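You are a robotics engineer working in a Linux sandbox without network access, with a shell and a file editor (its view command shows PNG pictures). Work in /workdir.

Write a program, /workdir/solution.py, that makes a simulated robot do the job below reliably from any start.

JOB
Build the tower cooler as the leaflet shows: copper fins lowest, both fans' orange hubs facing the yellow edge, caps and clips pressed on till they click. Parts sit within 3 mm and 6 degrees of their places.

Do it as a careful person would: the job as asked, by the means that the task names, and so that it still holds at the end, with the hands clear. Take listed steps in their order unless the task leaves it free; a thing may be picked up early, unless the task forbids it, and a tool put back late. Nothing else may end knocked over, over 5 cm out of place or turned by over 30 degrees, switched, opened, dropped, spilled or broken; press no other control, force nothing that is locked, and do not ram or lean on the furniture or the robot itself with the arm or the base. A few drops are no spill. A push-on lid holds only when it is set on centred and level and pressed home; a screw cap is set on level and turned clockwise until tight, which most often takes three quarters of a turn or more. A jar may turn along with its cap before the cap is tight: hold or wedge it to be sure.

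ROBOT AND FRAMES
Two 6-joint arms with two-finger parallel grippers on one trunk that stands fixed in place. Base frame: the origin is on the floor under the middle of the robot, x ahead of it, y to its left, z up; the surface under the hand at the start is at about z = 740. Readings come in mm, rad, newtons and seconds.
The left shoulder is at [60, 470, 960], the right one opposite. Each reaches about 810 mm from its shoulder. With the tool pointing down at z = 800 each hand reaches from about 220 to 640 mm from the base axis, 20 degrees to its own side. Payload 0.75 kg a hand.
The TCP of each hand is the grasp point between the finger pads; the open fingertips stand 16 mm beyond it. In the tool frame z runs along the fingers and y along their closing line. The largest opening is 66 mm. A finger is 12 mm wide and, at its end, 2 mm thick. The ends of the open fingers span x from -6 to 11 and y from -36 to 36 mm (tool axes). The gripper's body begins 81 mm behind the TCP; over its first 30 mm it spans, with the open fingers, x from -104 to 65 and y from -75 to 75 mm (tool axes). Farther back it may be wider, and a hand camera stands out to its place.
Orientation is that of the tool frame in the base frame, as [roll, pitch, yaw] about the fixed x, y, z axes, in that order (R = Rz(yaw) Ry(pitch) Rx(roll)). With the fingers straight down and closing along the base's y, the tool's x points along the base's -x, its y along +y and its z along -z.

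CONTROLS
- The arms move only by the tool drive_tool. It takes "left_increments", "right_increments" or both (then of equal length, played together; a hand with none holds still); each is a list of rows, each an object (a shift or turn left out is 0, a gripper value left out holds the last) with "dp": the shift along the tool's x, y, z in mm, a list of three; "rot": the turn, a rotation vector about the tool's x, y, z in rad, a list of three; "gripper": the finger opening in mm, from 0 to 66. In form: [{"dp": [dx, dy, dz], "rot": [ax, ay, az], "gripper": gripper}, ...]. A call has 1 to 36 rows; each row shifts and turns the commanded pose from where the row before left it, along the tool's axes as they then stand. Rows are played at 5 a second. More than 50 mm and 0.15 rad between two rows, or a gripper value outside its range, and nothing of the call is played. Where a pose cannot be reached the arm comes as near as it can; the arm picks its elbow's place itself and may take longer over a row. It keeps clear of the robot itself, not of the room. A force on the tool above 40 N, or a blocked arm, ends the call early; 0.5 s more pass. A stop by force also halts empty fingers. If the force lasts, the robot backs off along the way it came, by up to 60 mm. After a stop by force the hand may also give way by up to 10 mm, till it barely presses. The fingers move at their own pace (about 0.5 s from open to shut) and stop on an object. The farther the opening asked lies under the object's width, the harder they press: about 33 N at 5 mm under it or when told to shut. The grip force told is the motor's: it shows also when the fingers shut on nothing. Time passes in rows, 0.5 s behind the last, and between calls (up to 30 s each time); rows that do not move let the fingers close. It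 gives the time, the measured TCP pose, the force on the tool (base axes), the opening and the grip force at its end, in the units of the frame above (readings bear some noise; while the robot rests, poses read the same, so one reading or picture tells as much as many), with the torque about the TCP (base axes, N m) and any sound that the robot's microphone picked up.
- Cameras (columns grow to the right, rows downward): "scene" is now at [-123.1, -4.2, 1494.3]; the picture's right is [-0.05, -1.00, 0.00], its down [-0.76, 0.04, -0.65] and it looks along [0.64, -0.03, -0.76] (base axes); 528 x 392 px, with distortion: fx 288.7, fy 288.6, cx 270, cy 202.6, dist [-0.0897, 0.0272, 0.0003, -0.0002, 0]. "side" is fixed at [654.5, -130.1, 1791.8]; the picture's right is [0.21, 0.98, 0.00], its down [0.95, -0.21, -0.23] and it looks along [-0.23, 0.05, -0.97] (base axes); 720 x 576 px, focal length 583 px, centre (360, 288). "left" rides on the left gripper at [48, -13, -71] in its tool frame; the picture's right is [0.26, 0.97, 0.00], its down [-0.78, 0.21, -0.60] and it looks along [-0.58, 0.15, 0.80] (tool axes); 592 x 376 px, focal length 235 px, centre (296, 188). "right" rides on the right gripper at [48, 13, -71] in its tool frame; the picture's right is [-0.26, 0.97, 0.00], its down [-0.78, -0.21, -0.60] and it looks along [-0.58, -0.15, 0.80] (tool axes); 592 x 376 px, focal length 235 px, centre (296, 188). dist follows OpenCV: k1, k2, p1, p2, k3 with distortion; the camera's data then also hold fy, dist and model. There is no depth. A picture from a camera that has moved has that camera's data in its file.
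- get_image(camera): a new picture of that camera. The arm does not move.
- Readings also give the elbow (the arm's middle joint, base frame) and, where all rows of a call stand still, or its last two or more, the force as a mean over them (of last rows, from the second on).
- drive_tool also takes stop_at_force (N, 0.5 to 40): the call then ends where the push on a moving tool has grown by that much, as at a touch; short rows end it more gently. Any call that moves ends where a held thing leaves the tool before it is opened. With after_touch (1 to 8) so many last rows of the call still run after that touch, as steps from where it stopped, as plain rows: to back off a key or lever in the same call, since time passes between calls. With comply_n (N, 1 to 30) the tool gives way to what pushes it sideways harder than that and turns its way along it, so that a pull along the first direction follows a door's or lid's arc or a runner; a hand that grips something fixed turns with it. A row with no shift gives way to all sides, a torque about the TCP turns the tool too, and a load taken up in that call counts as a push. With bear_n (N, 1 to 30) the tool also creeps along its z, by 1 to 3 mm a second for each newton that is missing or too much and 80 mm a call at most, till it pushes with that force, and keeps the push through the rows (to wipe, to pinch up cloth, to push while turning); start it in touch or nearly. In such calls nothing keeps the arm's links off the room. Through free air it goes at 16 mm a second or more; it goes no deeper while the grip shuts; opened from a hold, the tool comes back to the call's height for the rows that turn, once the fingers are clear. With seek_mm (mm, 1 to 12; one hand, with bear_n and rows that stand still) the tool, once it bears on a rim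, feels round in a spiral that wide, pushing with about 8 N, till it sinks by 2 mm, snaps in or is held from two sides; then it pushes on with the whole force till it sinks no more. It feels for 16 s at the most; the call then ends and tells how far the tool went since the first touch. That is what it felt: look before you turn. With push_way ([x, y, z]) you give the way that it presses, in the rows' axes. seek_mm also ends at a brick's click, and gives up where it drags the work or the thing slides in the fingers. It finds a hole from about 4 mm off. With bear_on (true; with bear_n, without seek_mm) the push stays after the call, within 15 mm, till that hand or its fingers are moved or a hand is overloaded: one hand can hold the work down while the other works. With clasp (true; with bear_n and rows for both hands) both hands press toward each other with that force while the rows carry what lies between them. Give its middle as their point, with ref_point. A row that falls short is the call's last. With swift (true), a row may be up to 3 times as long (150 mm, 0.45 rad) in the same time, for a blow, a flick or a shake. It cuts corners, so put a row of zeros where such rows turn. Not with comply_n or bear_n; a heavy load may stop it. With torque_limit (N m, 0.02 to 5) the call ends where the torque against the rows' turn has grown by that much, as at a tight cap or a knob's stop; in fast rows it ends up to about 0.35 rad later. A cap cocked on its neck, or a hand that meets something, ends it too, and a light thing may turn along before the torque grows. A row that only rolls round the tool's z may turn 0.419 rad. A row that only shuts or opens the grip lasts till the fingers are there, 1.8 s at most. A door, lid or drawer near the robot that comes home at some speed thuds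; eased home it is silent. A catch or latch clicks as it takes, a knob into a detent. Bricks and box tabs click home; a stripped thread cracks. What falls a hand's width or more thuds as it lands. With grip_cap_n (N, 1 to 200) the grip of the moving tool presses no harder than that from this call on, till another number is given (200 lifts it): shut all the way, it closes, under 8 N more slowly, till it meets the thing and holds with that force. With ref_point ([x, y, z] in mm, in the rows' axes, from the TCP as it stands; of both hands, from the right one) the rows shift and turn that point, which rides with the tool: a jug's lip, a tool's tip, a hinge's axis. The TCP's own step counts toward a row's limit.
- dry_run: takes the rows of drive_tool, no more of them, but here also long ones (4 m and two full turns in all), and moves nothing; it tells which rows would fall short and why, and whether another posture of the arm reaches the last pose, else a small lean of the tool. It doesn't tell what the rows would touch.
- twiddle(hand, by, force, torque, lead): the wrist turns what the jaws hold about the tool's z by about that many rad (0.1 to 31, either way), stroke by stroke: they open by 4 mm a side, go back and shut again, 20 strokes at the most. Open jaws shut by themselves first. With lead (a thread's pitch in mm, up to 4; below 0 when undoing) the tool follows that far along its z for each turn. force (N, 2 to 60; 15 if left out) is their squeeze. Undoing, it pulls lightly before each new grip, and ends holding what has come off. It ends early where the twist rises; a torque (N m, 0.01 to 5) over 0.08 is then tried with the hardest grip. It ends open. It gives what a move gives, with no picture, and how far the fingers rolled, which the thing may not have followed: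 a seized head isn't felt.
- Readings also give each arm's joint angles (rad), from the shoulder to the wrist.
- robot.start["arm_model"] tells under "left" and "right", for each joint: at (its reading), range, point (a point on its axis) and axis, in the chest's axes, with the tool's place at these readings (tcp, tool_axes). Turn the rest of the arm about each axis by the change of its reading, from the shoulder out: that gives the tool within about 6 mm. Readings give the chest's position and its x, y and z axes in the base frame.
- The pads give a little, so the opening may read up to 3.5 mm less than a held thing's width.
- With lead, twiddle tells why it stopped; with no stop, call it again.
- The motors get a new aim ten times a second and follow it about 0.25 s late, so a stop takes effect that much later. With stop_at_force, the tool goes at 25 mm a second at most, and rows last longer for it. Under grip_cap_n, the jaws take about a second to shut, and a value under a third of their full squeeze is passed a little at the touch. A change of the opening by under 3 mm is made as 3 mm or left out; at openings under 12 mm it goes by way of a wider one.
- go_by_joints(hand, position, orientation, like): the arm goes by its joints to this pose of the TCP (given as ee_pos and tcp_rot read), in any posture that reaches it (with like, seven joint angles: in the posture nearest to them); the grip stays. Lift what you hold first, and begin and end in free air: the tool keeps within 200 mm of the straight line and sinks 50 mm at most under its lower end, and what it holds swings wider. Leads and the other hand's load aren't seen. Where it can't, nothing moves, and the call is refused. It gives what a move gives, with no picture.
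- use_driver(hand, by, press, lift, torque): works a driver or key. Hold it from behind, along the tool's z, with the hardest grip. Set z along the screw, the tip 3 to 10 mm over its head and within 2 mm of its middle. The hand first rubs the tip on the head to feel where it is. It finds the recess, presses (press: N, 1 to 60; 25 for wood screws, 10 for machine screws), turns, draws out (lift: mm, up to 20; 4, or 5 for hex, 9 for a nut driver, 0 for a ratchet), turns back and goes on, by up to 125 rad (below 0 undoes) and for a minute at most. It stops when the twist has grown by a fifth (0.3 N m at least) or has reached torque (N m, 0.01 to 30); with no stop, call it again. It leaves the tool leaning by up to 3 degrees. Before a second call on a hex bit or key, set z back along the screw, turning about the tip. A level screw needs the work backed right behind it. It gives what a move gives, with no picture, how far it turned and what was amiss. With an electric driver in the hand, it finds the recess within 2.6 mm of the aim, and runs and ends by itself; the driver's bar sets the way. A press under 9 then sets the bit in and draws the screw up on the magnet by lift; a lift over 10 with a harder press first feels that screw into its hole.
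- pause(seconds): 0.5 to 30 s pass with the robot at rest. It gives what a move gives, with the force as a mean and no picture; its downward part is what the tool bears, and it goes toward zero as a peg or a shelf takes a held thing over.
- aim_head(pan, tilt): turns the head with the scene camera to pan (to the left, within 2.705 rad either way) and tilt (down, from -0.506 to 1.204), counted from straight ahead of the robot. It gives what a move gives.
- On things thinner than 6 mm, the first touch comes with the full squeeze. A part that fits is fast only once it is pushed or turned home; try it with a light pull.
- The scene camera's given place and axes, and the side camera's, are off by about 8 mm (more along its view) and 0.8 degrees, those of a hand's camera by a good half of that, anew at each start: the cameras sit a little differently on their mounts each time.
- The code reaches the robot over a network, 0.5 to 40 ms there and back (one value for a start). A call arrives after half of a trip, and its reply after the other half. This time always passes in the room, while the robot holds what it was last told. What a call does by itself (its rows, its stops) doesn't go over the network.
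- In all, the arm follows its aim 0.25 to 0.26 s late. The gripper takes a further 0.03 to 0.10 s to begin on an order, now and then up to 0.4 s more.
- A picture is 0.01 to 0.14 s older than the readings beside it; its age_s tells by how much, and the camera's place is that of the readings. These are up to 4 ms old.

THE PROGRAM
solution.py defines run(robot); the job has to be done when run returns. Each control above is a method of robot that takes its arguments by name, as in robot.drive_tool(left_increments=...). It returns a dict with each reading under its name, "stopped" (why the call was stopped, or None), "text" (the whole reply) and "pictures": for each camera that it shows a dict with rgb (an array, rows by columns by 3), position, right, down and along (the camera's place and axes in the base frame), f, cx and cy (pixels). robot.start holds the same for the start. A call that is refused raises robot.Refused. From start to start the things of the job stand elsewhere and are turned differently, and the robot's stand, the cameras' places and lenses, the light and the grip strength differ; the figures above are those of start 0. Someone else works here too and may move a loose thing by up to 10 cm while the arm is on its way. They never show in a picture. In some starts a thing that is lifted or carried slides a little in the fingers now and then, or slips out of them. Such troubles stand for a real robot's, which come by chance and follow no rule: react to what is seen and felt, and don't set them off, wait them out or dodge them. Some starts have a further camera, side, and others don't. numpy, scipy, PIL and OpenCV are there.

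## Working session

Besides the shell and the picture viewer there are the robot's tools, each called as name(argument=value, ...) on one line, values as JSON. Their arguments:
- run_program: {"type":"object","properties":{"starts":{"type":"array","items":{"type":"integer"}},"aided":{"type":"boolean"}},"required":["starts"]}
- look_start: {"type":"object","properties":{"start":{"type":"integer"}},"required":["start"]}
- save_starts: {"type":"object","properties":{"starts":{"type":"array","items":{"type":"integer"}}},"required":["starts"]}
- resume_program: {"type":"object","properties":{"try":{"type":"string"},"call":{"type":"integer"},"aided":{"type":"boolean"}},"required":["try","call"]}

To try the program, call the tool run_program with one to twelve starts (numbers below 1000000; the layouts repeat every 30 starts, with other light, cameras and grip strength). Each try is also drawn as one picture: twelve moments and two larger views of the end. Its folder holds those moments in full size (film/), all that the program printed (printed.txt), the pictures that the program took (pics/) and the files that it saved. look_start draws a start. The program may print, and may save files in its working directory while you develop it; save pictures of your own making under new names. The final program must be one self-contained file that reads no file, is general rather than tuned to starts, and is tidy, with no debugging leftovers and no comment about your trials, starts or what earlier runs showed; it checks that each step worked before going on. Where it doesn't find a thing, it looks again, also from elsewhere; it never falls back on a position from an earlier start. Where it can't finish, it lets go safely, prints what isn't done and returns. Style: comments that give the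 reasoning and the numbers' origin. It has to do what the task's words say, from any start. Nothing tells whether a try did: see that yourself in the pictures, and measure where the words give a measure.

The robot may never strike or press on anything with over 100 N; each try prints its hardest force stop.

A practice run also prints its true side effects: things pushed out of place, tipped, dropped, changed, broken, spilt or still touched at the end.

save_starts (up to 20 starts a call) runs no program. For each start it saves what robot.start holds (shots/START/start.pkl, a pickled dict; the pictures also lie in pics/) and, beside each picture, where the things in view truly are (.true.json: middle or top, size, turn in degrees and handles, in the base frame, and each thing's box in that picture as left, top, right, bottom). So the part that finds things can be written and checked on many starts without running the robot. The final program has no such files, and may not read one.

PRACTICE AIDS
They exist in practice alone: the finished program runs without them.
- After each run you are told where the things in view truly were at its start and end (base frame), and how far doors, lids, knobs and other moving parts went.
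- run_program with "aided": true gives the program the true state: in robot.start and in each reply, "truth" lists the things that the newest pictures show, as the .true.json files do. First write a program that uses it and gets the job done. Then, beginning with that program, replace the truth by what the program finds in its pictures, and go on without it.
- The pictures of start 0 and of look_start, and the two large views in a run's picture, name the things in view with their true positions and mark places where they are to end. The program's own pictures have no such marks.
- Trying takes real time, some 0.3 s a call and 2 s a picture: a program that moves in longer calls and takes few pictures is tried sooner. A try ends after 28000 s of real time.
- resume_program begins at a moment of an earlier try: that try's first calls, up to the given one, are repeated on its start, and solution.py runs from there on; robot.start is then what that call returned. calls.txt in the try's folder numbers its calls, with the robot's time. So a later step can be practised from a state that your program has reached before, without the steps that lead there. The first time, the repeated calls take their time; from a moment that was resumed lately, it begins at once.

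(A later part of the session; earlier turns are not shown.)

```bash
cd /workdir; cat src/h_bench.py src/i_plan.py
```

```text
# Views that cover the bench: (x, y, the way the camera looks).  The second set looks from other
# sides, for what the first one missed.
VIEWS = [{"right": [(300, -110, 0.2), (420, -110, 0.2), (540, -110, 0.2), (670, -110, 0.2), (670, -380, 0.2), (540, -380, 0.2),
                    (420, -380, 0.2), (300, -380, 0.2), (400, -270, 1.7), (450, -80, 1.7), (520, -380, -1.2)],
          "left": [(300, 170, -0.2), (420, 170, -0.2), (540, 170, -0.2), (620, 60, -0.2), (400, 20, -1.8), (430, 250, 1.0)]},
         {"right": [(x, y, yaw) for y, yaw in ((-480, -1.0), (-330, 1.2), (-180, -0.6), (-30, 1.2)) for x in (290, 430, 570, 690)],
          "left": [(x, y, yaw) for y, yaw in ((300, -1.2), (120, 0.6)) for x in (300, 450, 600)]}]
CELL = BENCH[1, 0] - BENCH[0, 0]
GRID = len(set(BENCH[:, 1])), len(set(BENCH[:, 0]))
NOWHERE = np.zeros(GRID, bool)


def cells(points):
    """Row and column of the bench's grid under each point."""
    index = np.clip(np.rint((points[..., 1::-1] - BENCH[0, 1::-1]) / CELL), 0, np.subtract(GRID, 1)).astype(int)
    return index[..., 0], index[..., 1]


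def corners_of(kind, pose):
    return carry(pose, np.vstack([corners for _, _, corners in SHAPES[kind].solids]))


def footprint(kind, pose, margin=0.0):
    """The grid cells under a part."""
    mask = np.zeros(GRID, np.uint8)
    cv2.fillConvexPoly(mask, cv2.convexHull(np.array(cells(corners_of(kind, pose))[::-1], np.int32).T.copy()), 1)
    return cv2.dilate(mask, cv2.getStructuringElement(cv2.MORPH_ELLIPSE, (2 * round(margin / CELL) + 1,) * 2)) > 0


def middle(part):
    corners = corners_of(part.kind, part.pose)
    return (corners.min(0) + corners.max(0)) / 2


class Bench:
    """The parts that are still loose, the tower, and where the mat is bare."""

    def __init__(self, robot):
        self.robot = robot
        self.arms = [Arm(robot, "left"), Arm(robot, "right")]
        self.loose = []
        self.core = None
        self.built = []                 # (kind, pose on the core) of what has been put on
        self.tower = SHAPES["core"]
        self.mat = np.zeros(GRID, bool)

    def other(self, arm):
        return self.arms[arm is self.arms[0]]

    def shape_of(self, part):
        return self.tower if part is self.core else SHAPES[part.kind]

    def standing(self, but=None):
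        return [part for part in self.loose + [self.core] if part not in (None, but)]

    def add_to_tower(self, kind, seat):
        self.built.append((kind, seat))
        self.tower = Shape().add(self.tower).add(SHAPES[kind], seat, 0.3)      # parts have play on the rods

    def take_away(self, part):
        """What lay with bare mat all round it leaves bare mat."""
        self.loose.remove(part)
        under = footprint(part.kind, part.pose, 12 if part.kind == "fan" else 8)
        around = footprint(part.kind, part.pose, 20) & ~under
        for other in self.standing():
            around &= ~footprint(other.kind, other.pose, 8)
        if around.any() and self.mat[around].mean() > 0.85:
            self.mat |= under

    def note_mat(self, picture):
        pixels = picture.project(BENCH + TABLE * UP)
        bare = cv2.erode(colours(picture)["mat"].astype(np.uint8), np.ones((2, 2), np.uint8))
        self.mat |= (picture.shows(pixels) & (picture.at(bare, pixels) > 0)).reshape(GRID)

    def look(self, arm):
        picture = arm.look()
        self.note_mat(picture)
        return picture

    def view(self, arm, target, distance, yaw=None):
        """A picture of a place, or None if the arm cannot get one."""
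        pose = arm.viewpoint(np.asarray(target, float), distance, yaw)
        if pose is not None:
            self.other(arm).park()
            arm.travel(pose, grip=0)
            return arm.look()

    def nearest_arm(self, place):
        return min(self.arms, key=lambda arm: norm(place - arm.shoulder))

    # ---- finding everything
    def missing(self, kind):
        return COUNTS[kind] - sum(k == kind for k, _ in self.built) - sum(arm.load is not None and arm.load.kind == kind for arm in self.arms)

    def believed(self, stays):
        """The best attested stays of each kind.  Larger parts go first, and what would stand
        inside one of them is some detail of it."""
        chosen = []
        for kind in COUNTS:
            taken = np.zeros(GRID, bool)
            for part in chosen:
                if part.kind != "cover" or kind == "fan":
                    taken |= footprint(part.kind, part.pose, 20 if kind == "fan" and part.kind in ("copper", "aluminium") else 0)
            candidates = [s for s in stays if s.kind == kind and (kind == "clip" or not taken[cells(middle(s))])]
            chosen += sorted(candidates, key=lambda s: -s.evidence)[:self.missing(kind)]
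        return chosen

    def survey(self):
        """Look over the whole bench, and again closely at whatever stays doubtful."""
        pictures, sightings = [], []

        def take(arm, target, distance, yaw):
            picture = self.view(arm, target, distance, yaw)
            if picture:
                pictures.append(picture)
                sightings.extend(Sighting(picture, kind, fit) for kind, fit in parts_in(picture) + caps_in(picture))

        def doubtful(part):
            return part.evidence < 0.6 or (part.kind == "fan" and abs(sum(s.hub for s in part.sightings)) < 0.3)

        for views in VIEWS:
            for arm in self.arms[::-1]:
                for x, y, yaw in views[arm.side]:
                    take(arm, (x, y, TABLE), 370, yaw)
            parts = self.believed(reconciled(self.arms, sightings))
            for k in range(3):
                for part in filter(doubtful, parts):
                    place = middle(part)
                    for side in (-1, 1):
                        take(self.nearest_arm(place), place + side * 50 * part.pose[:3, 1], 260, side * (0.4 + 0.5 * k))
                parts = self.believed(reconciled(self.arms, sightings))
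            if len(parts) == sum(map(self.missing, COUNTS)) and not any(map(doubtful, parts)):
                break
        for picture in pictures:
            picture.camera = picture.arm.pose_at(picture.q) @ picture.arm.mount
            self.note_mat(picture)
        for part in parts:
            if sum(s.hub for s in part.sightings) < 0:
                part.pose = part.pose @ HALF_TURN
        self.core = next((part for part in parts if part.kind == "core"), self.core)
        self.loose = [part for part in parts if part.kind != "core"]

    # ---- finding one part exactly
    def measure(self, picture, part, reach, turns=(0,), screens=()):
        """Update a part's pose from a picture, if it is there."""
        screens = list(screens) + [(self.shape_of(p), p.pose) for p in self.standing(part) if norm(p.pose[:3, 3] - part.pose[:3, 3]) < 160]
        if part.kind == "clip":
            start, spread = part.pose, (3, 10, 10, 0.1, 0.1, 0.1)
        elif part.kind == "cap":
            start, spread = level(part.pose), (10, 10, 3, 0.01, 0.01, 0.01)
        else:
            start, spread = level(part.pose), (10, 10, 1.5, 0.004, 0.004, 0.1)
        fit = picture.find(self.shape_of(part), [turned(start, a * DEG) for a in turns], reach, spread, screens)
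        print("   measure", part.kind, round(fit.share, 2), round(fit.seen), offset(part.pose, fit.pose) * (1, 1, 1, 57, 57, 57))
        if fit.share < (0.45 if part.kind == "cap" else 0.55):
            return False
        part.pose = fit.pose
        return True
# ======================================================================================
# Planning: which hand takes a part, and how.  An upright tool is best.  Swinging the tips
# outward (pitch) gains up to 150 mm of reach; a grip askew turns the part as the fingers shut.
# ======================================================================================
WIDEST = 66.0
STEEPEST = 22       # degrees of pitch at most for putting a part on
TIP_HALF_WIDTH = 5.0
Way = collections.namedtuple("Way", "cost part arm grip goal blockers")


class Hold:
    """A place to pinch a part: a frame with the fingertips at its origin, the closing line along
    y and the hand along z.  Only a `true` hold is good enough for putting the part on."""

    def __init__(self, frame, width, cost=0.0, skews=(0,), true=False, spare=14.0, beyond=0.0):
        self.frame, self.width, self.cost, self.skews, self.true = frame, width, cost, skews, true
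        self.spare = spare      # how much wider the fingers open
        self.beyond = beyond    # how far pitched tips pass the place


def holds(part):
    askew = (0, 12, -12, 24, -24, 34, -34)
    if part.kind == "core":     # low down, or a pull would tip it: the copper block, a pair of rods or one rod
        found = [Hold(shift(x, 0, 21), 39, abs(x) / 3, spare=16) for x in (0, 12, -12, 28, -28)]
        found += [Hold(shift(0, y, 36) @ turn(z=90 * DEG), 40, 12, spare=10, beyond=5) for y in (-12, 12)]
        return found + [Hold(shift(x, y, 34) @ turn(z=np.arctan2(y, x) + a * DEG), 6, 25, spare=9, beyond=5)
                        for x, y in PIPES + POSTS for a in (-25, 0, 25)]
    if part.kind == "fan":
        return [Hold(shift(x, 0, 70), 25, abs(x), askew + (46, -46), x == 0, 20) for x in (0, 15, -15, 28, -28)]
    if part.kind == "cap":
        return [Hold(shift(z=4) @ turn(z=a * DEG), 12, 0, true=True) for a in range(0, 180, 15)]
    if part.kind == "clip":     # lying on its side: the bar beside the socket, the bar with the socket, or the socket
        lying = turn(y=-90 * DEG)
        across = lying @ turn(z=90 * DEG)
        return ([Hold(shift(3, y, 20) @ across, 8, 5, askew + (46, -46), True) for y in (-29, 29)]
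                + [Hold(shift(3, 0, 12) @ across, 24, 0, askew[:3]), Hold(shift(3, 0, 6) @ lying, 12, 25, askew[:5])])
    floor = POCKET_FLOOR if part.kind == "cradle" else 0.0
    found = [Hold(shift(x, 0, floor + 2), 44.1, abs(x), askew, abs(x) < 20) for x in (0, 12, -12, 27, -27)]
    if part.kind == "cradle":   # or one of its walls
        found += [Hold(shift(0, y, floor + 3), 3, 45, askew + (46, -46)) for y in (-49.5, 49.5)]
        found += [Hold(shift(x, y, floor + 3) @ turn(z=90 * DEG), 3.6, 55, askew[:3]) for x in (-42.3, 42.3) for y in (-35, 35)]
    return found


class Grip:
    """A hold with a turn of the hand.  `tool` is the hand's pose in the part's frame as the
    fingers shut, and `held` the part's pose in the tool frame afterwards."""

    def __init__(self, hold, flip, pitch, skew):
        self.hold, self.pitch, self.skew = hold, pitch, skew
        frame = hold.frame @ shift(hold.beyond * np.sign(pitch) * np.cos(flip), 0, TIP_HALF_WIDTH * abs(np.sin(pitch)))
        self.tool = frame @ pointing_down(flip + skew, pitch) @ shift(*-TIP)
        self.held = inv(frame @ pointing_down(flip, pitch) @ shift(*-TIP))
        self.opening = min(WIDEST, hold.width / np.cos(skew) + 2 * TIP_HALF_WIDTH * abs(np.tan(skew)) + hold.spare)


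def grips(part, most_pitch, true):
    """(cost, grip), cheapest first."""
    options = [(hold.cost + abs(pitch) * (1 + (pitch < 0) / 4) + 1.5 * abs(skew), hold, flip, pitch, skew)
               for hold in holds(part) if hold.true or not true
               for skew in (hold.skews[:3] if true else hold.skews) for flip in (0, np.pi)
               for pitch in (0, 8, 15, 22, 29, 35, 40, 45, 50, 55, -10, -20, -30, -40) if abs(pitch) <= most_pitch]
    options.sort(key=lambda option: option[0])
    return ((cost, Grip(hold, flip, pitch * DEG, skew * DEG)) for cost, hold, flip, pitch, skew in options)


def posture_cost(arm, T):
    """A stretched arm or a wrist near its stops leaves little room for corrections."""
    q = arm.joints_for(T)
    return max(0.0, arm.stretch(T) - REACH + 25) / 3 + 2 * abs(q[5]) + 10 * max(0.0, abs(q[5]) - 2.3) + 3 * abs(q[3])


def can_work(arm, T, rise):
    """Whether the hand gets to a pose and straight up from it."""
    return arm.reaches(T, 6) and arm.reaches(shift(z=rise) @ T, 4) and abs(arm.joints_for(T)[5] - arm.joints_for(shift(z=rise) @ T)[5]) < 1


def on_mat(kind):
    return shift(z=TABLE + 7.7) @ turn(y=96 * DEG) if kind == "clip" else shift(z=TABLE)


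def ground_points(kind, pose):
    """Points about 12 mm apart under a part that lies square to the axes."""
    corners = corners_of(kind, pose)
    return lattice(*(np.linspace(a, b, int((b - a) / 12) + 2) for a, b in zip(corners.min(0)[:2], corners.max(0)[:2])), 0)


class Planner(Bench):
    def in_the_way(self, T, opening, but=None, margin=2.0):
        """The parts that the hand would touch on coming down to pose T; None if it would touch the bench."""
        points = carry(T, hand_points(opening))
        if points[:, 2].min() < TABLE - 1.5 or carry(T, HAND_BODY)[:, 2].min() < TABLE + 9:
            return None
        touched = []
        for part in self.standing(but):
            near = points[(norm(points[:, :2] - part.pose[:2, 3], axis=1) < 95) & (points[:, 2] < CRUISE)]
            near = np.vstack([near + rise * UP for rise in (0, 5, 12)])
            if len(near) and self.shape_of(part).depth(carry(inv(part.pose), near)).max() > -margin:
                touched.append(part)
        return touched

    def lying_on(self, part):
        area, height = footprint(part.kind, part.pose, 4), middle(part)[2]
        return [p for p in self.loose if p is not part and p.kind in ("cap", "clip") and middle(p)[2] > height + 1
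                and (area & footprint(p.kind, p.pose)).any() and part.kind not in ("fan", "core")]

    def picks(self, arm, part, most_pitch=55, true=False, limit=14):
        """The arm's cheapest ways to take a part: (cost, grip, parts to clear away first)."""
        found, shape = [], self.shape_of(part)
        if norm(part.pose[:2, 3] - arm.shoulder[:2]) > REACH + HAND:
            return found
        for cost, grip in grips(part, most_pitch, true):
            T = part.pose @ grip.tool
            if not can_work(arm, T, 25) or shape.depth(carry(grip.tool, hand_points(grip.opening))).max() > -1.0:
                continue
            blockers = self.in_the_way(T, grip.opening, part)
            if blockers is not None and self.core not in blockers:
                found.append((cost + posture_cost(arm, T) + 80 * len(blockers), grip, blockers))
                if sum(not blockers for _, _, blockers in found) >= limit:
                    break
        return sorted(found, key=lambda pick: pick[0])

    def best_goal(self, arm, held, width, goals, rise, part=None, bound=np.inf):
        """Of the goals (cost, pose), cheapest first, the best for a part held this way: (cost, pose)."""
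        best = bound, None
        for cost, goal in goals:
            T = goal @ inv(held)
            if cost >= best[0]:
                break
            if can_work(arm, T, rise) and cost + posture_cost(arm, T) < best[0] and self.in_the_way(T, width + 6, part, 0.3) == []:
                best = cost + posture_cost(arm, T), goal
        return best

    def plan(self, part, goals, rise, most_pitch=55, true=False, arms=None):
        """The cheapest way to bring a part to one of the goals, or None."""
        best, way = np.inf, None
        for arm in arms or self.arms:
            for cost, grip, blockers in self.picks(arm, part, most_pitch, true, 40 if true else 14):
                more, goal = self.best_goal(arm, grip.held, grip.hold.width, goals, rise, part, best - cost)
                if goal is not None:
                    best, way = cost + more, Way(cost + more, part, arm, grip, goal, blockers)
        return way

    # ---- room on the mat
    def room(self, but=(), reserved=NOWHERE):
        """For each cell, the distance to the nearest thing, if the parts in `but` were gone."""
        bare = self.mat.copy()
        for part in but:
            bare |= footprint(part.kind, part.pose, 12 if part.kind in ("fan", "core") else 8)
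        for part in self.standing():
            if part not in but:
                bare &= ~footprint(part.kind, part.pose, 12 if part.kind in ("fan", "core") else 0)
        return CELL * cv2.distanceTransform((bare & ~reserved).astype(np.uint8), cv2.DIST_L2, 5)

    def spots(self, kind, rest, room, margin):
        """All (pose, room to spare) on the mat at which a part of this kind has `margin` around it."""
        outline = ground_points(kind, rest)
        places = lattice(np.arange(270, 620, 10), np.arange(-450, 300, 10), 0)
        found = []
        for yaw in np.arange(0, 360, 20) * DEG:
            spare = room[cells(places[:, None] + carry(turn(z=yaw), outline))].min(1)
            found += [(shift(*place) @ turn(z=yaw) @ rest, s) for place, s in zip(places[spare >= margin], spare[spare >= margin])]
        return found
```

```bash
cd /workdir; cat src/j_skills.py src/k_site.py
```

```text
# ======================================================================================
# Handling: taking a part, setting it down, and threading it onto the tower.
# ======================================================================================
class Handler(Planner):
    def regard_load(self, arm, picture):
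        """Measure how the part sits in the fingers.  They centre it along their closing line,
        but it may have slid or swung between them."""
        shape, tool = SHAPES[arm.load.kind], arm.pose
        to_tool = np.kron(np.eye(2), arm.grasp[:3, :3])
        spread = to_tool.T @ np.diag(np.array([3, 0.5, 1.5, 0.012, 0.02, 0.02]) ** -2.0) @ to_tool
        fit = picture.fit(shape, tool @ arm.grasp, spread, (7, 4, 2.5, 1.5))
        print("   load", arm.load.kind, round(fit.share, 2), round(fit.seen), offset(arm.grasp, inv(tool) @ fit.pose) * (1, 1, 1, 57, 57, 57))
        arm.grasp = inv(tool) @ fit.pose
        return fit.share

    def reach_for(self, arm, part, grip, above=20):
        """Look, come nearer and look again, go down and shut the fingers.  Returns the part's pose in the tool frame."""
        self.other(arm).park()
        arm.travel(arm.drawn_in(shift(z=above - 20) @ part.pose @ grip.tool @ shift(15, 0, -70)), grip=grip.opening)
        if not self.measure(self.look(arm), part, 14, (-8, 0, 8)):
            raise Trouble("the %s is not where it was" % part.kind)
        arm.move(arm.drawn_in(shift(z=above) @ part.pose @ grip.tool))
        if not self.measure(self.look(arm), part, 5):
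            raise Trouble("the %s is not where it was" % part.kind)
        T = part.pose @ grip.tool
        for height in (above - 8, 4):
            arm.move(arm.drawn_in(shift(z=height) @ T), pace=10)
        arm.move(T, pace=10, free=False)
        miss = offset(T, arm.pose)
        arm.set_grip(0)
        print("   pick", part.kind, arm.side, "pitch %.0f skew %.0f" % (grip.pitch / DEG, grip.skew / DEG), "miss", miss[:3], "width", arm.opening, grip.hold.width)
        if not -4 < arm.opening - grip.hold.width < 2:
            arm.set_grip(grip.opening)
            arm.move(arm.drawn_in(shift(z=above + 10) @ T))
            raise Trouble("the fingers missed the %s" % part.kind)
        return shift(-miss[0], 0, -miss[2]) @ grip.held

    def pick(self, arm, part, grip):
        arm.grasp = self.reach_for(arm, part, grip)
        arm.load, arm.hold = part, grip.hold
        self.take_away(part)
        arm.move(shift(z=25) @ arm.pose, pace=8)
        arm.picture = self.look(arm)
        self.regard_load(arm, arm.picture)

    def let_go(self, arm, spare=9):
        arm.set_grip(min(WIDEST, arm.hold.width + spare))
        arm.load = None

    def put(self, arm, goal):
        part, T = arm.load, goal @ inv(arm.grasp)
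        arm.travel(shift(z=22) @ T)
        arm.move(shift(z=6) @ T, pace=10)
        arm.move(shift(z=-2) @ T, pace=5, free=False)
        part.pose = shift(*(arm.pose @ arm.grasp)[:2, 3] - goal[:2, 3]) @ goal
        print("   put miss", offset(T, arm.pose)[:3])
        self.let_go(arm, 12)
        self.loose.append(part)
        arm.move(shift(z=25) @ T, pace=12)

    def clear(self, way, reserved, depth):
        """Set aside one of the things that hinder this way; whether there was any."""
        hindrances = self.lying_on(way.part) + way.blockers
        if hindrances:
            self.set_aside(hindrances[0], reserved | footprint(way.part.kind, way.part.pose, 30), depth + 1)
        return bool(hindrances)

    def move_part(self, part, goals_for, reserved=NOWHERE, depth=0):
        """Take a part to the best of the places that goals_for(room on the mat) lists."""
        for _ in range(5 if depth < 3 else 0):
            way = self.plan(part, sorted(goals_for(self.room(reserved=reserved)), key=lambda goal: goal[0])[:600], 25)
            if way is None:
                break
            if not self.clear(way, reserved, depth):
                self.pick(way.arm, part, way.grip)
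                return self.put(way.arm, way.goal)
        raise Trouble("no way to move the %s" % part.kind)

    def set_aside(self, part, reserved, depth=0):
        """Move a part to a free place outside the reserved cells, where the right hand can take it upright."""
        def goals_for(room):
            return [(max(norm(pose[:2, 3] - self.arms[1].shoulder[:2]) - 500, 0) / 3 + 2 * max(22 - spare, 0)
                     + norm(pose[:2, 3] - part.pose[:2, 3]) / 50, pose) for pose, spare in self.spots(part.kind, on_mat(part.kind), room, 8)]

        self.move_part(part, goals_for, reserved, depth)

    def relay(self, part, finals):
        """Set a part down where one of these (cost, arm, grip) can take it."""
        def goals_for(room):
            spots = self.spots(part.kind, on_mat(part.kind), room, 8)
            poses = np.array([pose for pose, _ in spots]).reshape(-1, 4, 4)
            first = self.nearest_arm(part.pose[:3, 3])
            base = (np.maximum(norm(poses[:, :2, 3] - first.shoulder[:2], axis=1) - 540, 0) / 3
                    + norm(poses[:, :2, 3] - part.pose[:2, 3], axis=1) / 50 + [2 * max(22 - spare, 0) for _, spare in spots])
            options = []
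            for cost, arm, grip in finals:
                stretch = norm((poses @ grip.tool @ (0, 0, -HAND, 1))[:, :3] - arm.shoulder, axis=1)
                options += [(cost + base[k] + max(stretch[k] - REACH + 40, 0) / 2, k, arm, grip) for k in np.flatnonzero(stretch < REACH - 15)]
            goals = {}
            for cost, k, arm, grip in sorted(options, key=lambda option: option[0])[:3000]:
                T = poses[k] @ grip.tool
                if len(goals) < 300 and k not in goals and arm.reaches(T, 20) and self.in_the_way(T, grip.opening, part, 5) == []:
                    goals[k] = cost + posture_cost(arm, T), poses[k]
            return goals.values()

        self.move_part(part, goals_for)

    def fetch(self, kind, goals, rise):
        """Take a part of this kind in a grip with which it can go to one of the goals."""
        for _ in range(8):
            parts = [part for part in self.loose if part.kind == kind]
            if not parts:
                raise Trouble("no %s is to be seen" % kind)
            ways = [way for way in (self.plan(part, goals, rise, STEEPEST, True) for part in parts) if way]
            if not ways:
                finals = [(cost + self.best_goal(arm, grip.held, grip.hold.width, goals, rise)[0], arm, grip)
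                          for cost, grip in grips(parts[0], STEEPEST, True) if not grip.skew for arm in self.arms]
                finals = sorted((final for final in finals if final[0] < np.inf), key=lambda final: final[0])[:12]
                if not finals:
                    raise Trouble("no hand reaches the tower with the %s" % kind)
                self.relay(min(parts, key=lambda part: norm(part.pose[:3, 3] - self.core.pose[:3, 3])), finals)
                continue
            way = min(ways, key=lambda way: way.cost + 80 * len(self.lying_on(way.part)))
            if not self.clear(way, NOWHERE, 0):
                self.pick(way.arm, way.part, way.grip)
                return way
        raise Trouble("no way to take the %s" % kind)


# ======================================================================================
# The building site.  The core weighs more than a hand can lift and often stands beyond an
# upright hand's reach, so it is slid.  That takes about 22 N, which these soft arms can give
# only straight toward or away from their shoulders: the way is a zigzag of such legs.
# ======================================================================================
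RELAY = 25          # the cost of setting a part down on the way, in degrees of pitch
LEG = 12            # and that of one leg of sliding


def site_cost(arms, place, yaw):
    """What building at this place costs in pitched grips and in passing parts between the hands."""
    def pitches(arm):
        way = place[:2] - arm.shoulder[:2]
        along, across = np.abs(turn(z=-yaw)[:2, :2] @ unit(way)) + 1e-3
        excess = norm(way) - (REACH - 28)
        needed = np.maximum([excess / along, (excess + 35 * across) / along, excess + 21, (excess + 34 * along) / across], 0) / 3.4
        return np.where(needed > STEEPEST - 4, 150, needed * (1, 1, 2, 2))      # plates, fans, caps, clips

    left, right = map(pitches, arms)
    # The packs lie on the left and the rest on the right, but a clip changes hands to be turned upright.
    return (6 * min(left[0], right[0] + RELAY) + np.minimum(right, left + RELAY)[:3] @ (2, 2, 4)
            + 2 * min(left[3], right[3] + RELAY) + max(320 - place[0], 0))


class Hauler(Handler):
    def route(self):
        """The best legs (arm, place) for the core."""
        core, movable = self.core, [p for p in self.loose if p.kind not in ("copper", "aluminium")]
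        outline = carry(turn(z=heading(core.pose)), ground_points("core", np.eye(4)))
        room = self.room(but=movable + [core])
        marks = sum(footprint(p.kind, p.pose, 24 if p.kind == "fan" else 16) * (1 << k) for k, p in enumerate(movable)) + np.zeros(GRID, int)
        least = min(9, room[cells(core.pose[:3, 3] + outline)].min())

        @functools.lru_cache(None)
        def node(x, y):
            under = cells(np.array([x, y, 0]) + outline)
            return room[under].min() >= least, np.bitwise_or.reduce(marks[under]), site_cost(self.arms, np.array([x, y]), heading(core.pose))

        def key(place):
            return tuple((np.rint(place[:2] / 6) * 6).tolist())

        start = core.pose[:3, 3]
        front, cheapest, best = [(0, start, 0, [])], {}, (node(*key(start))[2] - 10, [])
        for _ in range(7):
            following = []
            for spent, place, touched, legs in front:
                for arm in self.arms:
                    way = (place - arm.shoulder) * (1, 1, 0)
                    if norm(way) > 725 or (legs and legs[-1][0] is arm):
                        continue
                    for distances in (np.arange(-10, -260, -10), np.arange(10, min(90, 690 - norm(way)), 10)):
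                        swept = touched
                        for distance in distances:
                            there = place + unit(way) * distance
                            free, mark, cost = node(*key(there))
                            swept |= int(mark)
                            if not free:
                                break
                            total = spent + LEG + abs(distance) / 20 + RELAY * (swept.bit_count() - touched.bit_count())
                            if total < cheapest.get((key(there), arm), np.inf) and total < best[0]:
                                cheapest[key(there), arm] = total
                                following.append((total, there, swept, legs + [(arm, there)]))
                                best = min(best, (total + cost, legs + [(arm, there)]), key=lambda item: item[0])
            front = [item for item in following if item[0] == cheapest[key(item[1]), item[3][-1][0]]]
        print("route %.0f -> %.0f" % (node(*key(start))[2], best[0]), [(a.side[0], p[:2].round()) for a, p in best[1]])
        return best[1]

    def swept(self, legs):
        """The grid cells that the core passes on these legs."""
        swept, places = NOWHERE, [self.core.pose[:3, 3]] + [place for _, place in legs]
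        for a, b in zip(places, places[1:]):
            for place in np.linspace(a, b, int(norm(b - a) / 10) + 2):
                swept = swept | footprint("core", shift(*place - places[0]) @ self.core.pose, 12)
        return swept

    def haul(self, arm, grip, place):
        """Slide the core to a place on the line through the arm's shoulder."""
        core = self.core
        self.reach_for(arm, core, grip, above=ROD_TOP - 15)
        self.mat |= footprint("core", core.pose, 12)
        T, lead = arm.pose, arm.aim - arm.q
        way = unit((core.pose[:3, 3] - arm.shoulder) * (1, 1, 0))
        distance = (place - core.pose[:3, 3]) @ way
        # Taking a third of the weight lowers the friction enough for a weak grip to hold.
        force = 15 * np.sign(distance) * way + 12 * UP
        try:
            arm.drive([arm.q + lead + arm.strain(arm.q, 12 * UP)] * 2)
            asked = 0.0
            for _ in range(int(abs(distance) / 50) + 3):
                gone = (arm.pose - T)[:3, 3] @ way
                if abs(distance - gone) < 3 or abs(asked - gone) > 35:
                    break
                marks = np.linspace(asked, asked + np.clip(distance - gone, -50, 50), 9)[1:]
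                arm.drive([q + lead + arm.strain(q, force) for q in (arm.joints_for(shift(*way * mark) @ T) for mark in marks)])
                asked = marks[-1]
        except Trouble as trouble:
            print(trouble)      # it got some of the way, and the next look tells how far
        arm.drive([arm.q + lead] * 2)       # slacken first, or the hand would spring off
        core.pose = level(arm.pose @ inv(T) @ core.pose, core.pose[2, 3])
        arm.set_grip(grip.opening)
        arm.move(arm.pose @ shift(z=-25), shift(z=ROD_TOP - 25) @ arm.pose @ shift(z=-25), pace=15)
        self.measure(self.look(arm), core, 25, (-16, -8, 0, 8, 16))

    def site_core(self):
        legs = []
        for _ in range(30):
            legs = legs or self.route()
            if not legs:
                return
            (arm, place), swept = legs[0], self.swept(legs)
            blockers = [p for p in self.loose if p.kind not in ("copper", "aluminium") and (footprint(p.kind, p.pose) & swept).any()]
            slide = place - self.core.pose[:3, 3]
            options = []
            for cost, grip, near in self.picks(arm, self.core, limit=30):
                T = self.core.pose @ grip.tool
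                passed = [self.in_the_way(shift(*slide * share) @ T, grip.opening, self.core, 6) for share in (0.3, 0.6, 1)]
                # A pull that misses the middle of the core turns it.
                askew = abs(np.cross(unit(slide), self.core.pose[:3, :3] @ grip.hold.frame[:3, 3])[2])
                rubbing = 1 - (unit(slide) @ T[:3, 1]) ** 2     # and one along the pads hangs on their friction
                if can_work(arm, shift(*slide) @ T, 25) and None not in passed:
                    near = set(near).union(*passed) - set(blockers)
                    options.append((cost + askew + 20 * rubbing + 80 * len(near), grip, list(near)))
            if not options:
                raise Trouble("no grip on the core")
            _, grip, near = min(options, key=lambda option: option[0])
            if blockers + near:
                self.set_aside((blockers + near)[0], swept)
            else:
                self.haul(arm, grip, place)
                legs = legs[1:] if norm((self.core.pose[:3, 3] - place)[:2]) < 12 else []
```

```bash
cd /workdir; cat src/l_fitting.py src/m_job.py; cat exp/logger.py exp/e12.py mk.sh
```

```text
# ======================================================================================
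# Fitting a part to the tower.
# ======================================================================================
class Fitter(Hauler):
    def vantage(self, arm, T, point):
        """The pose near T from which the camera, looking past the load, best fixes this point of the tower."""
        picture, best = copy.copy(arm.picture), (np.inf, T)
        lever = np.c_[np.eye(3), np.cross(np.eye(3), point)][:2]
        for aside in lattice((0, 25), (-75, -50, -25, 0, 25, 50, 75), (0, 30)):
            pose = shift(*aside[0] * unit(T[:3, 0] * (1, 1, 0)) + aside[1] * T[:3, 1] + aside[2] * UP) @ T
            if not arm.reaches(pose, 3):
                continue
            picture.camera = pose @ arm.mount
            e = picture.edges_of(self.tower, self.core.pose, [(SHAPES[arm.load.kind], pose @ arm.grasp)])
            if len(e) > 40:
                J = picture.linearise(e, self.core.pose)[2]
                variance = inv(J.T @ (J * e[:, 13:]) / 9 + np.diag(np.array([10, 10, 1.5, 0.004, 0.004, 0.1]) ** -2.0))
                doubt = np.trace(lever @ variance @ lever.T) + (0.004 * norm(aside)) ** 2
                if doubt < best[0]:
                    best = doubt, pose
        print("   vantage", np.sqrt(best[0]), offset(T, best[1])[:3])
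        return best[1]

    def aim(self, arm, seat, entry, clear=0):
        """Look at the tower and at the load, then hover just over where the two first meet, `entry`
        above the seat.  Returns the hand's pose with the part seated."""
        def seated():
            return self.core.pose @ seat @ inv(arm.grasp)

        self.other(arm).park()
        arm.travel(self.vantage(arm, shift(z=entry + clear + 18) @ seated(), seat[:3, 3] + entry * UP))
        picture = self.look(arm)
        self.regard_load(arm, picture)
        if not self.measure(picture, self.core, 10, (-4, 0, 4), [(SHAPES[arm.load.kind], arm.pose @ arm.grasp)]):
            raise Trouble("the core is not where it was")
        T = seated()
        entry += clear
        arm.move(shift(z=entry + 16) @ T)
        # Coming down by ever smaller steps keeps the joints' friction on one side, so that each step can correct the last.
        for height in (11, 8, 6, 4.5, 3, 2):
            arm.move(shift(z=entry + height) @ T, pace=15)
            miss = (arm.pose @ arm.grasp - T @ arm.grasp)[:3, 3]
            if height <= 6 and norm(miss[:2]) < 0.5:
                break
        print("   aim h", height, "miss", miss - entry * UP)
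        return T

    def height_over(self, arm, T):
        return (arm.pose @ arm.grasp - T @ arm.grasp)[2, 3]

    def thread(self, arm, seat):
        """Slide a plate down the six rods."""
        entry = ROD_TOP - seat[2, 3]
        for attempt in range(4):
            T = self.aim(arm, seat, entry)
            arm.move(shift(z=max(entry - 14, -3)) @ T, pace=6, free=False)
            print("   thread", self.height_over(arm, T) - entry, offset(T, arm.pose) * (1, 1, 0, 57, 57, 57))
            if self.height_over(arm, T) < entry - 6:
                break
            arm.move(shift(z=entry + 18) @ T, pace=10)
        else:
            raise Trouble("the %s does not go onto the rods" % arm.load.kind)
        arm.move(shift(z=-3) @ T, pace=12, free=False)
        print("   seated", self.height_over(arm, T), offset(T, arm.pose) * (1, 1, 0, 57, 57, 57))
        kind = arm.load.kind
        self.let_go(arm)
        self.add_to_tower(kind, seat)
        arm.move(shift(z=entry + 18) @ T)

    def push(self, arm, T, forces):
        """Push down from pose T with each force in turn, until there is a click."""
        q = arm.joints_for(T)
        for force in forces:
            lead = arm.strain(q, -force * UP)
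            try:
                arm.drive([q - sag(q) + lead + np.clip(lead / 0.01, -1, 1) * PLAY] * 2)
            except Trouble as trouble:
                print(trouble)
            print("   push", force, (arm.pose - T)[:3, 3], arm.reply[arm.side + "_force"], arm.opening, [l for l in arm.reply["text"].split("\n") if "heard" in l])
            if "click" in arm.reply["text"] or arm.reply["stopped"]:
                break
        clicked = "click" in arm.reply["text"]
        arm.drive([arm.q - sag(arm.q)] * 2)
        return clicked

    def snap_on(self, arm, seat):
        """Put a cap or a clip on its rod and press it home."""
        kind, entry = arm.load.kind, ROD_TOP - seat[2, 3]
        for attempt in range(4):
            T = self.aim(arm, seat, entry, 5 if kind == "clip" else 0)
            arm.move(shift(z=1) @ T, pace=4, free=False)
            print("   on", self.height_over(arm, T), offset(T, arm.pose) * (1, 1, 0, 57, 57, 57))
            if self.height_over(arm, T) < entry - 3:
                break
            arm.move(shift(z=entry + 18) @ T, pace=10)
        else:
            raise Trouble("the %s does not go onto its rod" % kind)
        clicked = self.push(arm, shift(z=self.height_over(arm, T)) @ T, (4, 8, 12, 16))
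        self.let_go(arm)
        self.add_to_tower(kind, seat)
        arm.move(shift(z=20) @ T)
        if not clicked:
            arm.set_grip(0)
            top = corners_of(kind, self.core.pose @ seat)[:, 2].max()
            T = shift(*(self.core.pose @ seat)[:3, 3] * (1, 1, 0) + top * UP - carry(T, TIP)) @ T
            for height in (10, 7, 5, 0):
                arm.move(shift(z=height) @ T, pace=8, free=height > 0)
            clicked = self.push(arm, shift(z=(arm.pose - T)[2, 3]) @ T, (10, 15, 20, 25, 30, 34))
            arm.move(shift(z=20) @ T)
        print("   clicked", clicked)

    def slot(self, arm, seat):
        """Lower a fan past the stack into its pocket."""
        outward = np.sign(seat[1, 3])
        entry = STACK_TOP - seat[2, 3]
        for attempt in range(4):
            T = self.aim(arm, shift(y=2.5 * outward) @ seat, entry)
            arm.move(shift(z=entry - 14) @ T, pace=6, free=False)
            print("   past", self.height_over(arm, T) - entry, offset(T, arm.pose) * (1, 1, 0, 57, 57, 57))
            if self.height_over(arm, T) < entry - 6:
                T = self.core.pose @ seat @ inv(arm.grasp)
                for height in (24, 18, 15):
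                    arm.move(shift(z=height) @ T, pace=12, free=False)
                arm.move(shift(z=-3) @ T, pace=5, free=False)
                print("   seated", self.height_over(arm, T), offset(T, arm.pose) * (1, 1, 0, 57, 57, 57))
                if self.height_over(arm, T) < 3.5:
                    break
            arm.move(shift(z=entry + 18) @ T, pace=12)
        else:
            raise Trouble("the fan does not go into its pocket")
        self.let_go(arm, 7)
        self.add_to_tower("fan", seat)
        arm.move(shift(z=30) @ T, pace=12)

    def meeting(self, giver, grasp, grips):
        """Where the other hand can take the clip over: (cost, the clip's pose, that hand's grip)."""
        taker, best = self.other(giver), (np.inf, None, None)
        for cost, grip in grips:
            for place in lattice((330, 380, 430), (-80, 0, 80), TABLE + 210):
                for yaw in np.arange(0, 360, 20) * DEG:
                    for roll in (35, 45, 55):
                        pose = shift(*place) @ turn(z=yaw) @ turn(y=roll * DEG)
                        T, U = pose @ inv(grasp), pose @ grip.tool
                        # Each hand keeps to its own side.
                        if (T[:3, 2] - U[:3, 2])[1] * np.sign(giver.shoulder[1]) < -1.1 and giver.reaches(T, 25) and taker.reaches(U, 25):
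                            total = cost + posture_cost(giver, T) + posture_cost(taker, U) + abs(roll - 45) / 5 + abs(place[1]) / 40
                            best = min(best, (total, pose, grip), key=lambda item: item[0])
        return best

    def hand_over(self, giver, goals, rise):
        """A clip is found lying on its side.  One hand holds it out, turned by half a right angle,
        and the other takes it from the side that is to be its top."""
        taker, clip = self.other(giver), giver.load
        hold = Hold(shift(z=17.5) @ turn(z=90 * DEG), 10, true=True)
        options = []
        for grip in [Grip(hold, flip, 0, 0) for flip in (0, np.pi)]:
            cost, goal = self.best_goal(taker, grip.held, hold.width, goals, rise)
            if goal is not None:
                # The giver's fingers should not stand between the taker's camera and the socket.
                options.append((cost + 10 * (carry(grip.held @ inv(giver.grasp), TIP)[0] > 0), grip))
        cost, pose, grip = self.meeting(giver, giver.grasp, options)
        print("   meeting", cost, pose[:3, 3], heading(pose) / DEG, lean(pose) / DEG)
        giver.travel(pose @ inv(giver.grasp))
        self.regard_load(giver, self.look(giver))
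        clip.pose = giver.pose @ giver.grasp
        taker.travel(clip.pose @ grip.tool @ shift(z=-70), grip=grip.opening)
        for back in (35, 12):
            taker.move(clip.pose @ grip.tool @ shift(z=-back), pace=15)
            picture = taker.look()
            fit = picture.fit(SHAPES["clip"], clip.pose, (3, 3, 3, 0.03, 0.03, 0.03), (10, 6, 4, 2.5, 1.5), [(finger_shape(giver.opening), giver.pose)])
            print("   sees", round(fit.share, 2), round(fit.seen), offset(clip.pose, fit.pose) * (1, 1, 1, 57, 57, 57))
            if fit.share > 0.45:
                clip.pose = fit.pose
        T = clip.pose @ grip.tool
        for back in (7, 3, 0):
            taker.move(T @ shift(z=-back), pace=8)
        miss = offset(T, taker.pose)
        taker.set_grip(0)
        print("   took", miss * (1, 1, 1, 57, 57, 57), taker.opening)
        if not -4 < taker.opening - hold.width < 2:
            raise Trouble("the handover missed")
        taker.load, taker.hold, taker.grasp = clip, hold, shift(-miss[0], 0, -miss[2]) @ grip.held
        self.let_go(giver, 12)
        giver.move(giver.pose @ shift(z=-60), pace=15)
        giver.park()
        taker.travel(shift(*taker.pose[:3, 3]) @ level(self.best_goal(taker, grip.held, hold.width, goals, rise)[1] * (1, 1, 1, 0) + shift() * (0, 0, 0, 1)) @ grip.tool)
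        taker.picture = self.look(taker)
        self.regard_load(taker, taker.picture)
        return self.best_goal(taker, grip.held, hold.width, goals, rise)[1]


# ======================================================================================
# The job.
# ======================================================================================
STEPS = ([("cradle", shift(z=BLOCK_TOP))]
         + [(kind, shift(z=BLOCK_TOP + CRADLE_DECK + PLATE * k)) for k, kind in enumerate(["copper"] * 2 + ["aluminium"] * 4 + ["cover"])]
         + [("cap", shift(x, y, STACK_TOP)) for x, y in PIPES]
         + [("fan", shift(0, y, BLOCK_TOP + POCKET_FLOOR)) for y in (-POCKET_Y, POCKET_Y)]
         + [("clip", shift(x, y, BLOCK_TOP + POCKET_FLOOR + 80 - 16)) for x, y in POSTS])


class Builder(Fitter):
    def fit_part(self, kind, seat):
        turns = {"fan": (0,), "cap": range(0, 360, 15)}.get(kind, (0, 180))
        goals = [(0, self.core.pose @ seat @ turn(z=a * DEG)) for a in turns]
        rise = ROD_TOP - seat[2, 3] + 22
        if kind == "clip":
            part = min((p for p in self.loose if p.kind == "clip"), key=lambda p: norm(p.pose[:3, 3] - self.arms[1].shoulder))
            _, grip, _ = self.picks(self.arms[1], part, 22, True)[0]
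            self.pick(self.arms[1], part, grip)
            goal = self.hand_over(self.arms[1], goals, rise)
            return self.snap_on(self.arms[0], inv(self.core.pose) @ goal)
        way = self.fetch(kind, goals, rise)
        {"cap": self.snap_on, "fan": self.slot}.get(kind, self.thread)(way.arm, inv(self.core.pose) @ way.goal)

# ---------------- dev logger
import pickle, time, traceback
np.set_printoptions(precision=2, suppress=True, linewidth=200)
import builtins
_dbg = open('debug.txt', 'w')
def print(*a):
    builtins.print(*a, file=_dbg, flush=True)
    if not str(a[0]).startswith('  '): builtins.print(*a)
class Logged:
    def __init__(s, r): s.r = r; s.start = r.start; s.Refused = r.Refused; s.log = []; s.truth = r.start.get('truth'); s.n = 0
    def __getattr__(s, name):
        f = getattr(s.r, name)
        def call(**kw):
            out = f(**kw); s.n += 1
            e = dict(name=name, kw=kw, out={k: v for k, v in out.items() if k != 'pictures'}, n=s.n)
            if out.get('truth'): s.truth = out['truth']
            e['out']['pictures'] = {c: {**p, 'rgb': cv2.imencode('.png', np.asarray(p['rgb']))[1].tobytes()} for c, p in (out.get('pictures') or {}).items()}
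            s.log.append(e); return out
        return call
    def save(s): pickle.dump(s.log, open('log.pkl', 'wb'))
NAME={'cooler core':'core','fan cradle':'cradle','copper fin pack':'copper','aluminium fin pack':'aluminium','top cover':'cover','cooler fan':'fan','pipe cap':'cap','fan clip':'clip'}
def save_state(b, n):
    pickle.dump(dict(arms=[{k: getattr(a, k) for k in ('side','shoulder','errors','q','aim','opening','told_mount','mount')} for a in b.arms],
                     parts=[(p.kind, p.pose) for p in b.standing()], mat=b.mat, built=b.built), open('state_%d.pkl' % n, 'wb'))
def load_state(r, run, start, n):
    import glob
    d = pickle.load(open(glob.glob('/workdir/runs/%03d_start%d/state_%d.pkl' % (run, start, n))[0], 'rb'))
    real = Arm.__init__
    def fake(s, robot, side):
        s.__dict__.update(next(a for a in d['arms'] if a['side'] == side)); s.robot = robot; s.load = s.grasp = s.hold = s.picture = None
    Arm.__init__ = fake; b = Builder(r); Arm.__init__ = real
    parts = [Stay(k, T) for k, T in d['parts']]; b.core = next(p for p in parts if p.kind == 'core'); b.loose = [p for p in parts if p.kind != 'core']; b.mat = d['mat']
    for k, T in d['built']: b.add_to_tower(k, T)
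    r.n = n; return b
def tru(r, kind): return [(t['centre'], t['yaw'], t['tilt'], t['foot_top_z']) for t in r.truth if NAME.get(t['name']) == kind]
def run(robot):
    r=Logged(robot); t=time.process_time()
    try:
        b=Builder(r); b.survey(); print('survey',r.n,'%.0f s'%(time.process_time()-t),len(b.loose)); save_state(b,r.n)
        b.site_core()
        for kind,seat in STEPS:
            print(kind,r.n); save_state(b,r.n); b.fit_part(kind,seat)
        print('end',r.n); save_state(b,r.n)
        b.view(b.arms[1],b.core.pose[:3,3]+50*UP,200)
    except Exception: print(traceback.format_exc()[-300:])
    print('cpu %.0f'%(time.process_time()-t)); r.save()
#!/bin/bash
# mk.sh exp/eN.py  -> experiment build ; no arg -> production build
cd /workdir; if [ -n "$1" ]; then cat src/[a-z]_*.py exp/logger.py $1 > solution.py; else cat src/[a-z]_*.py > solution.py; fi; python -m py_compile solution.py
```

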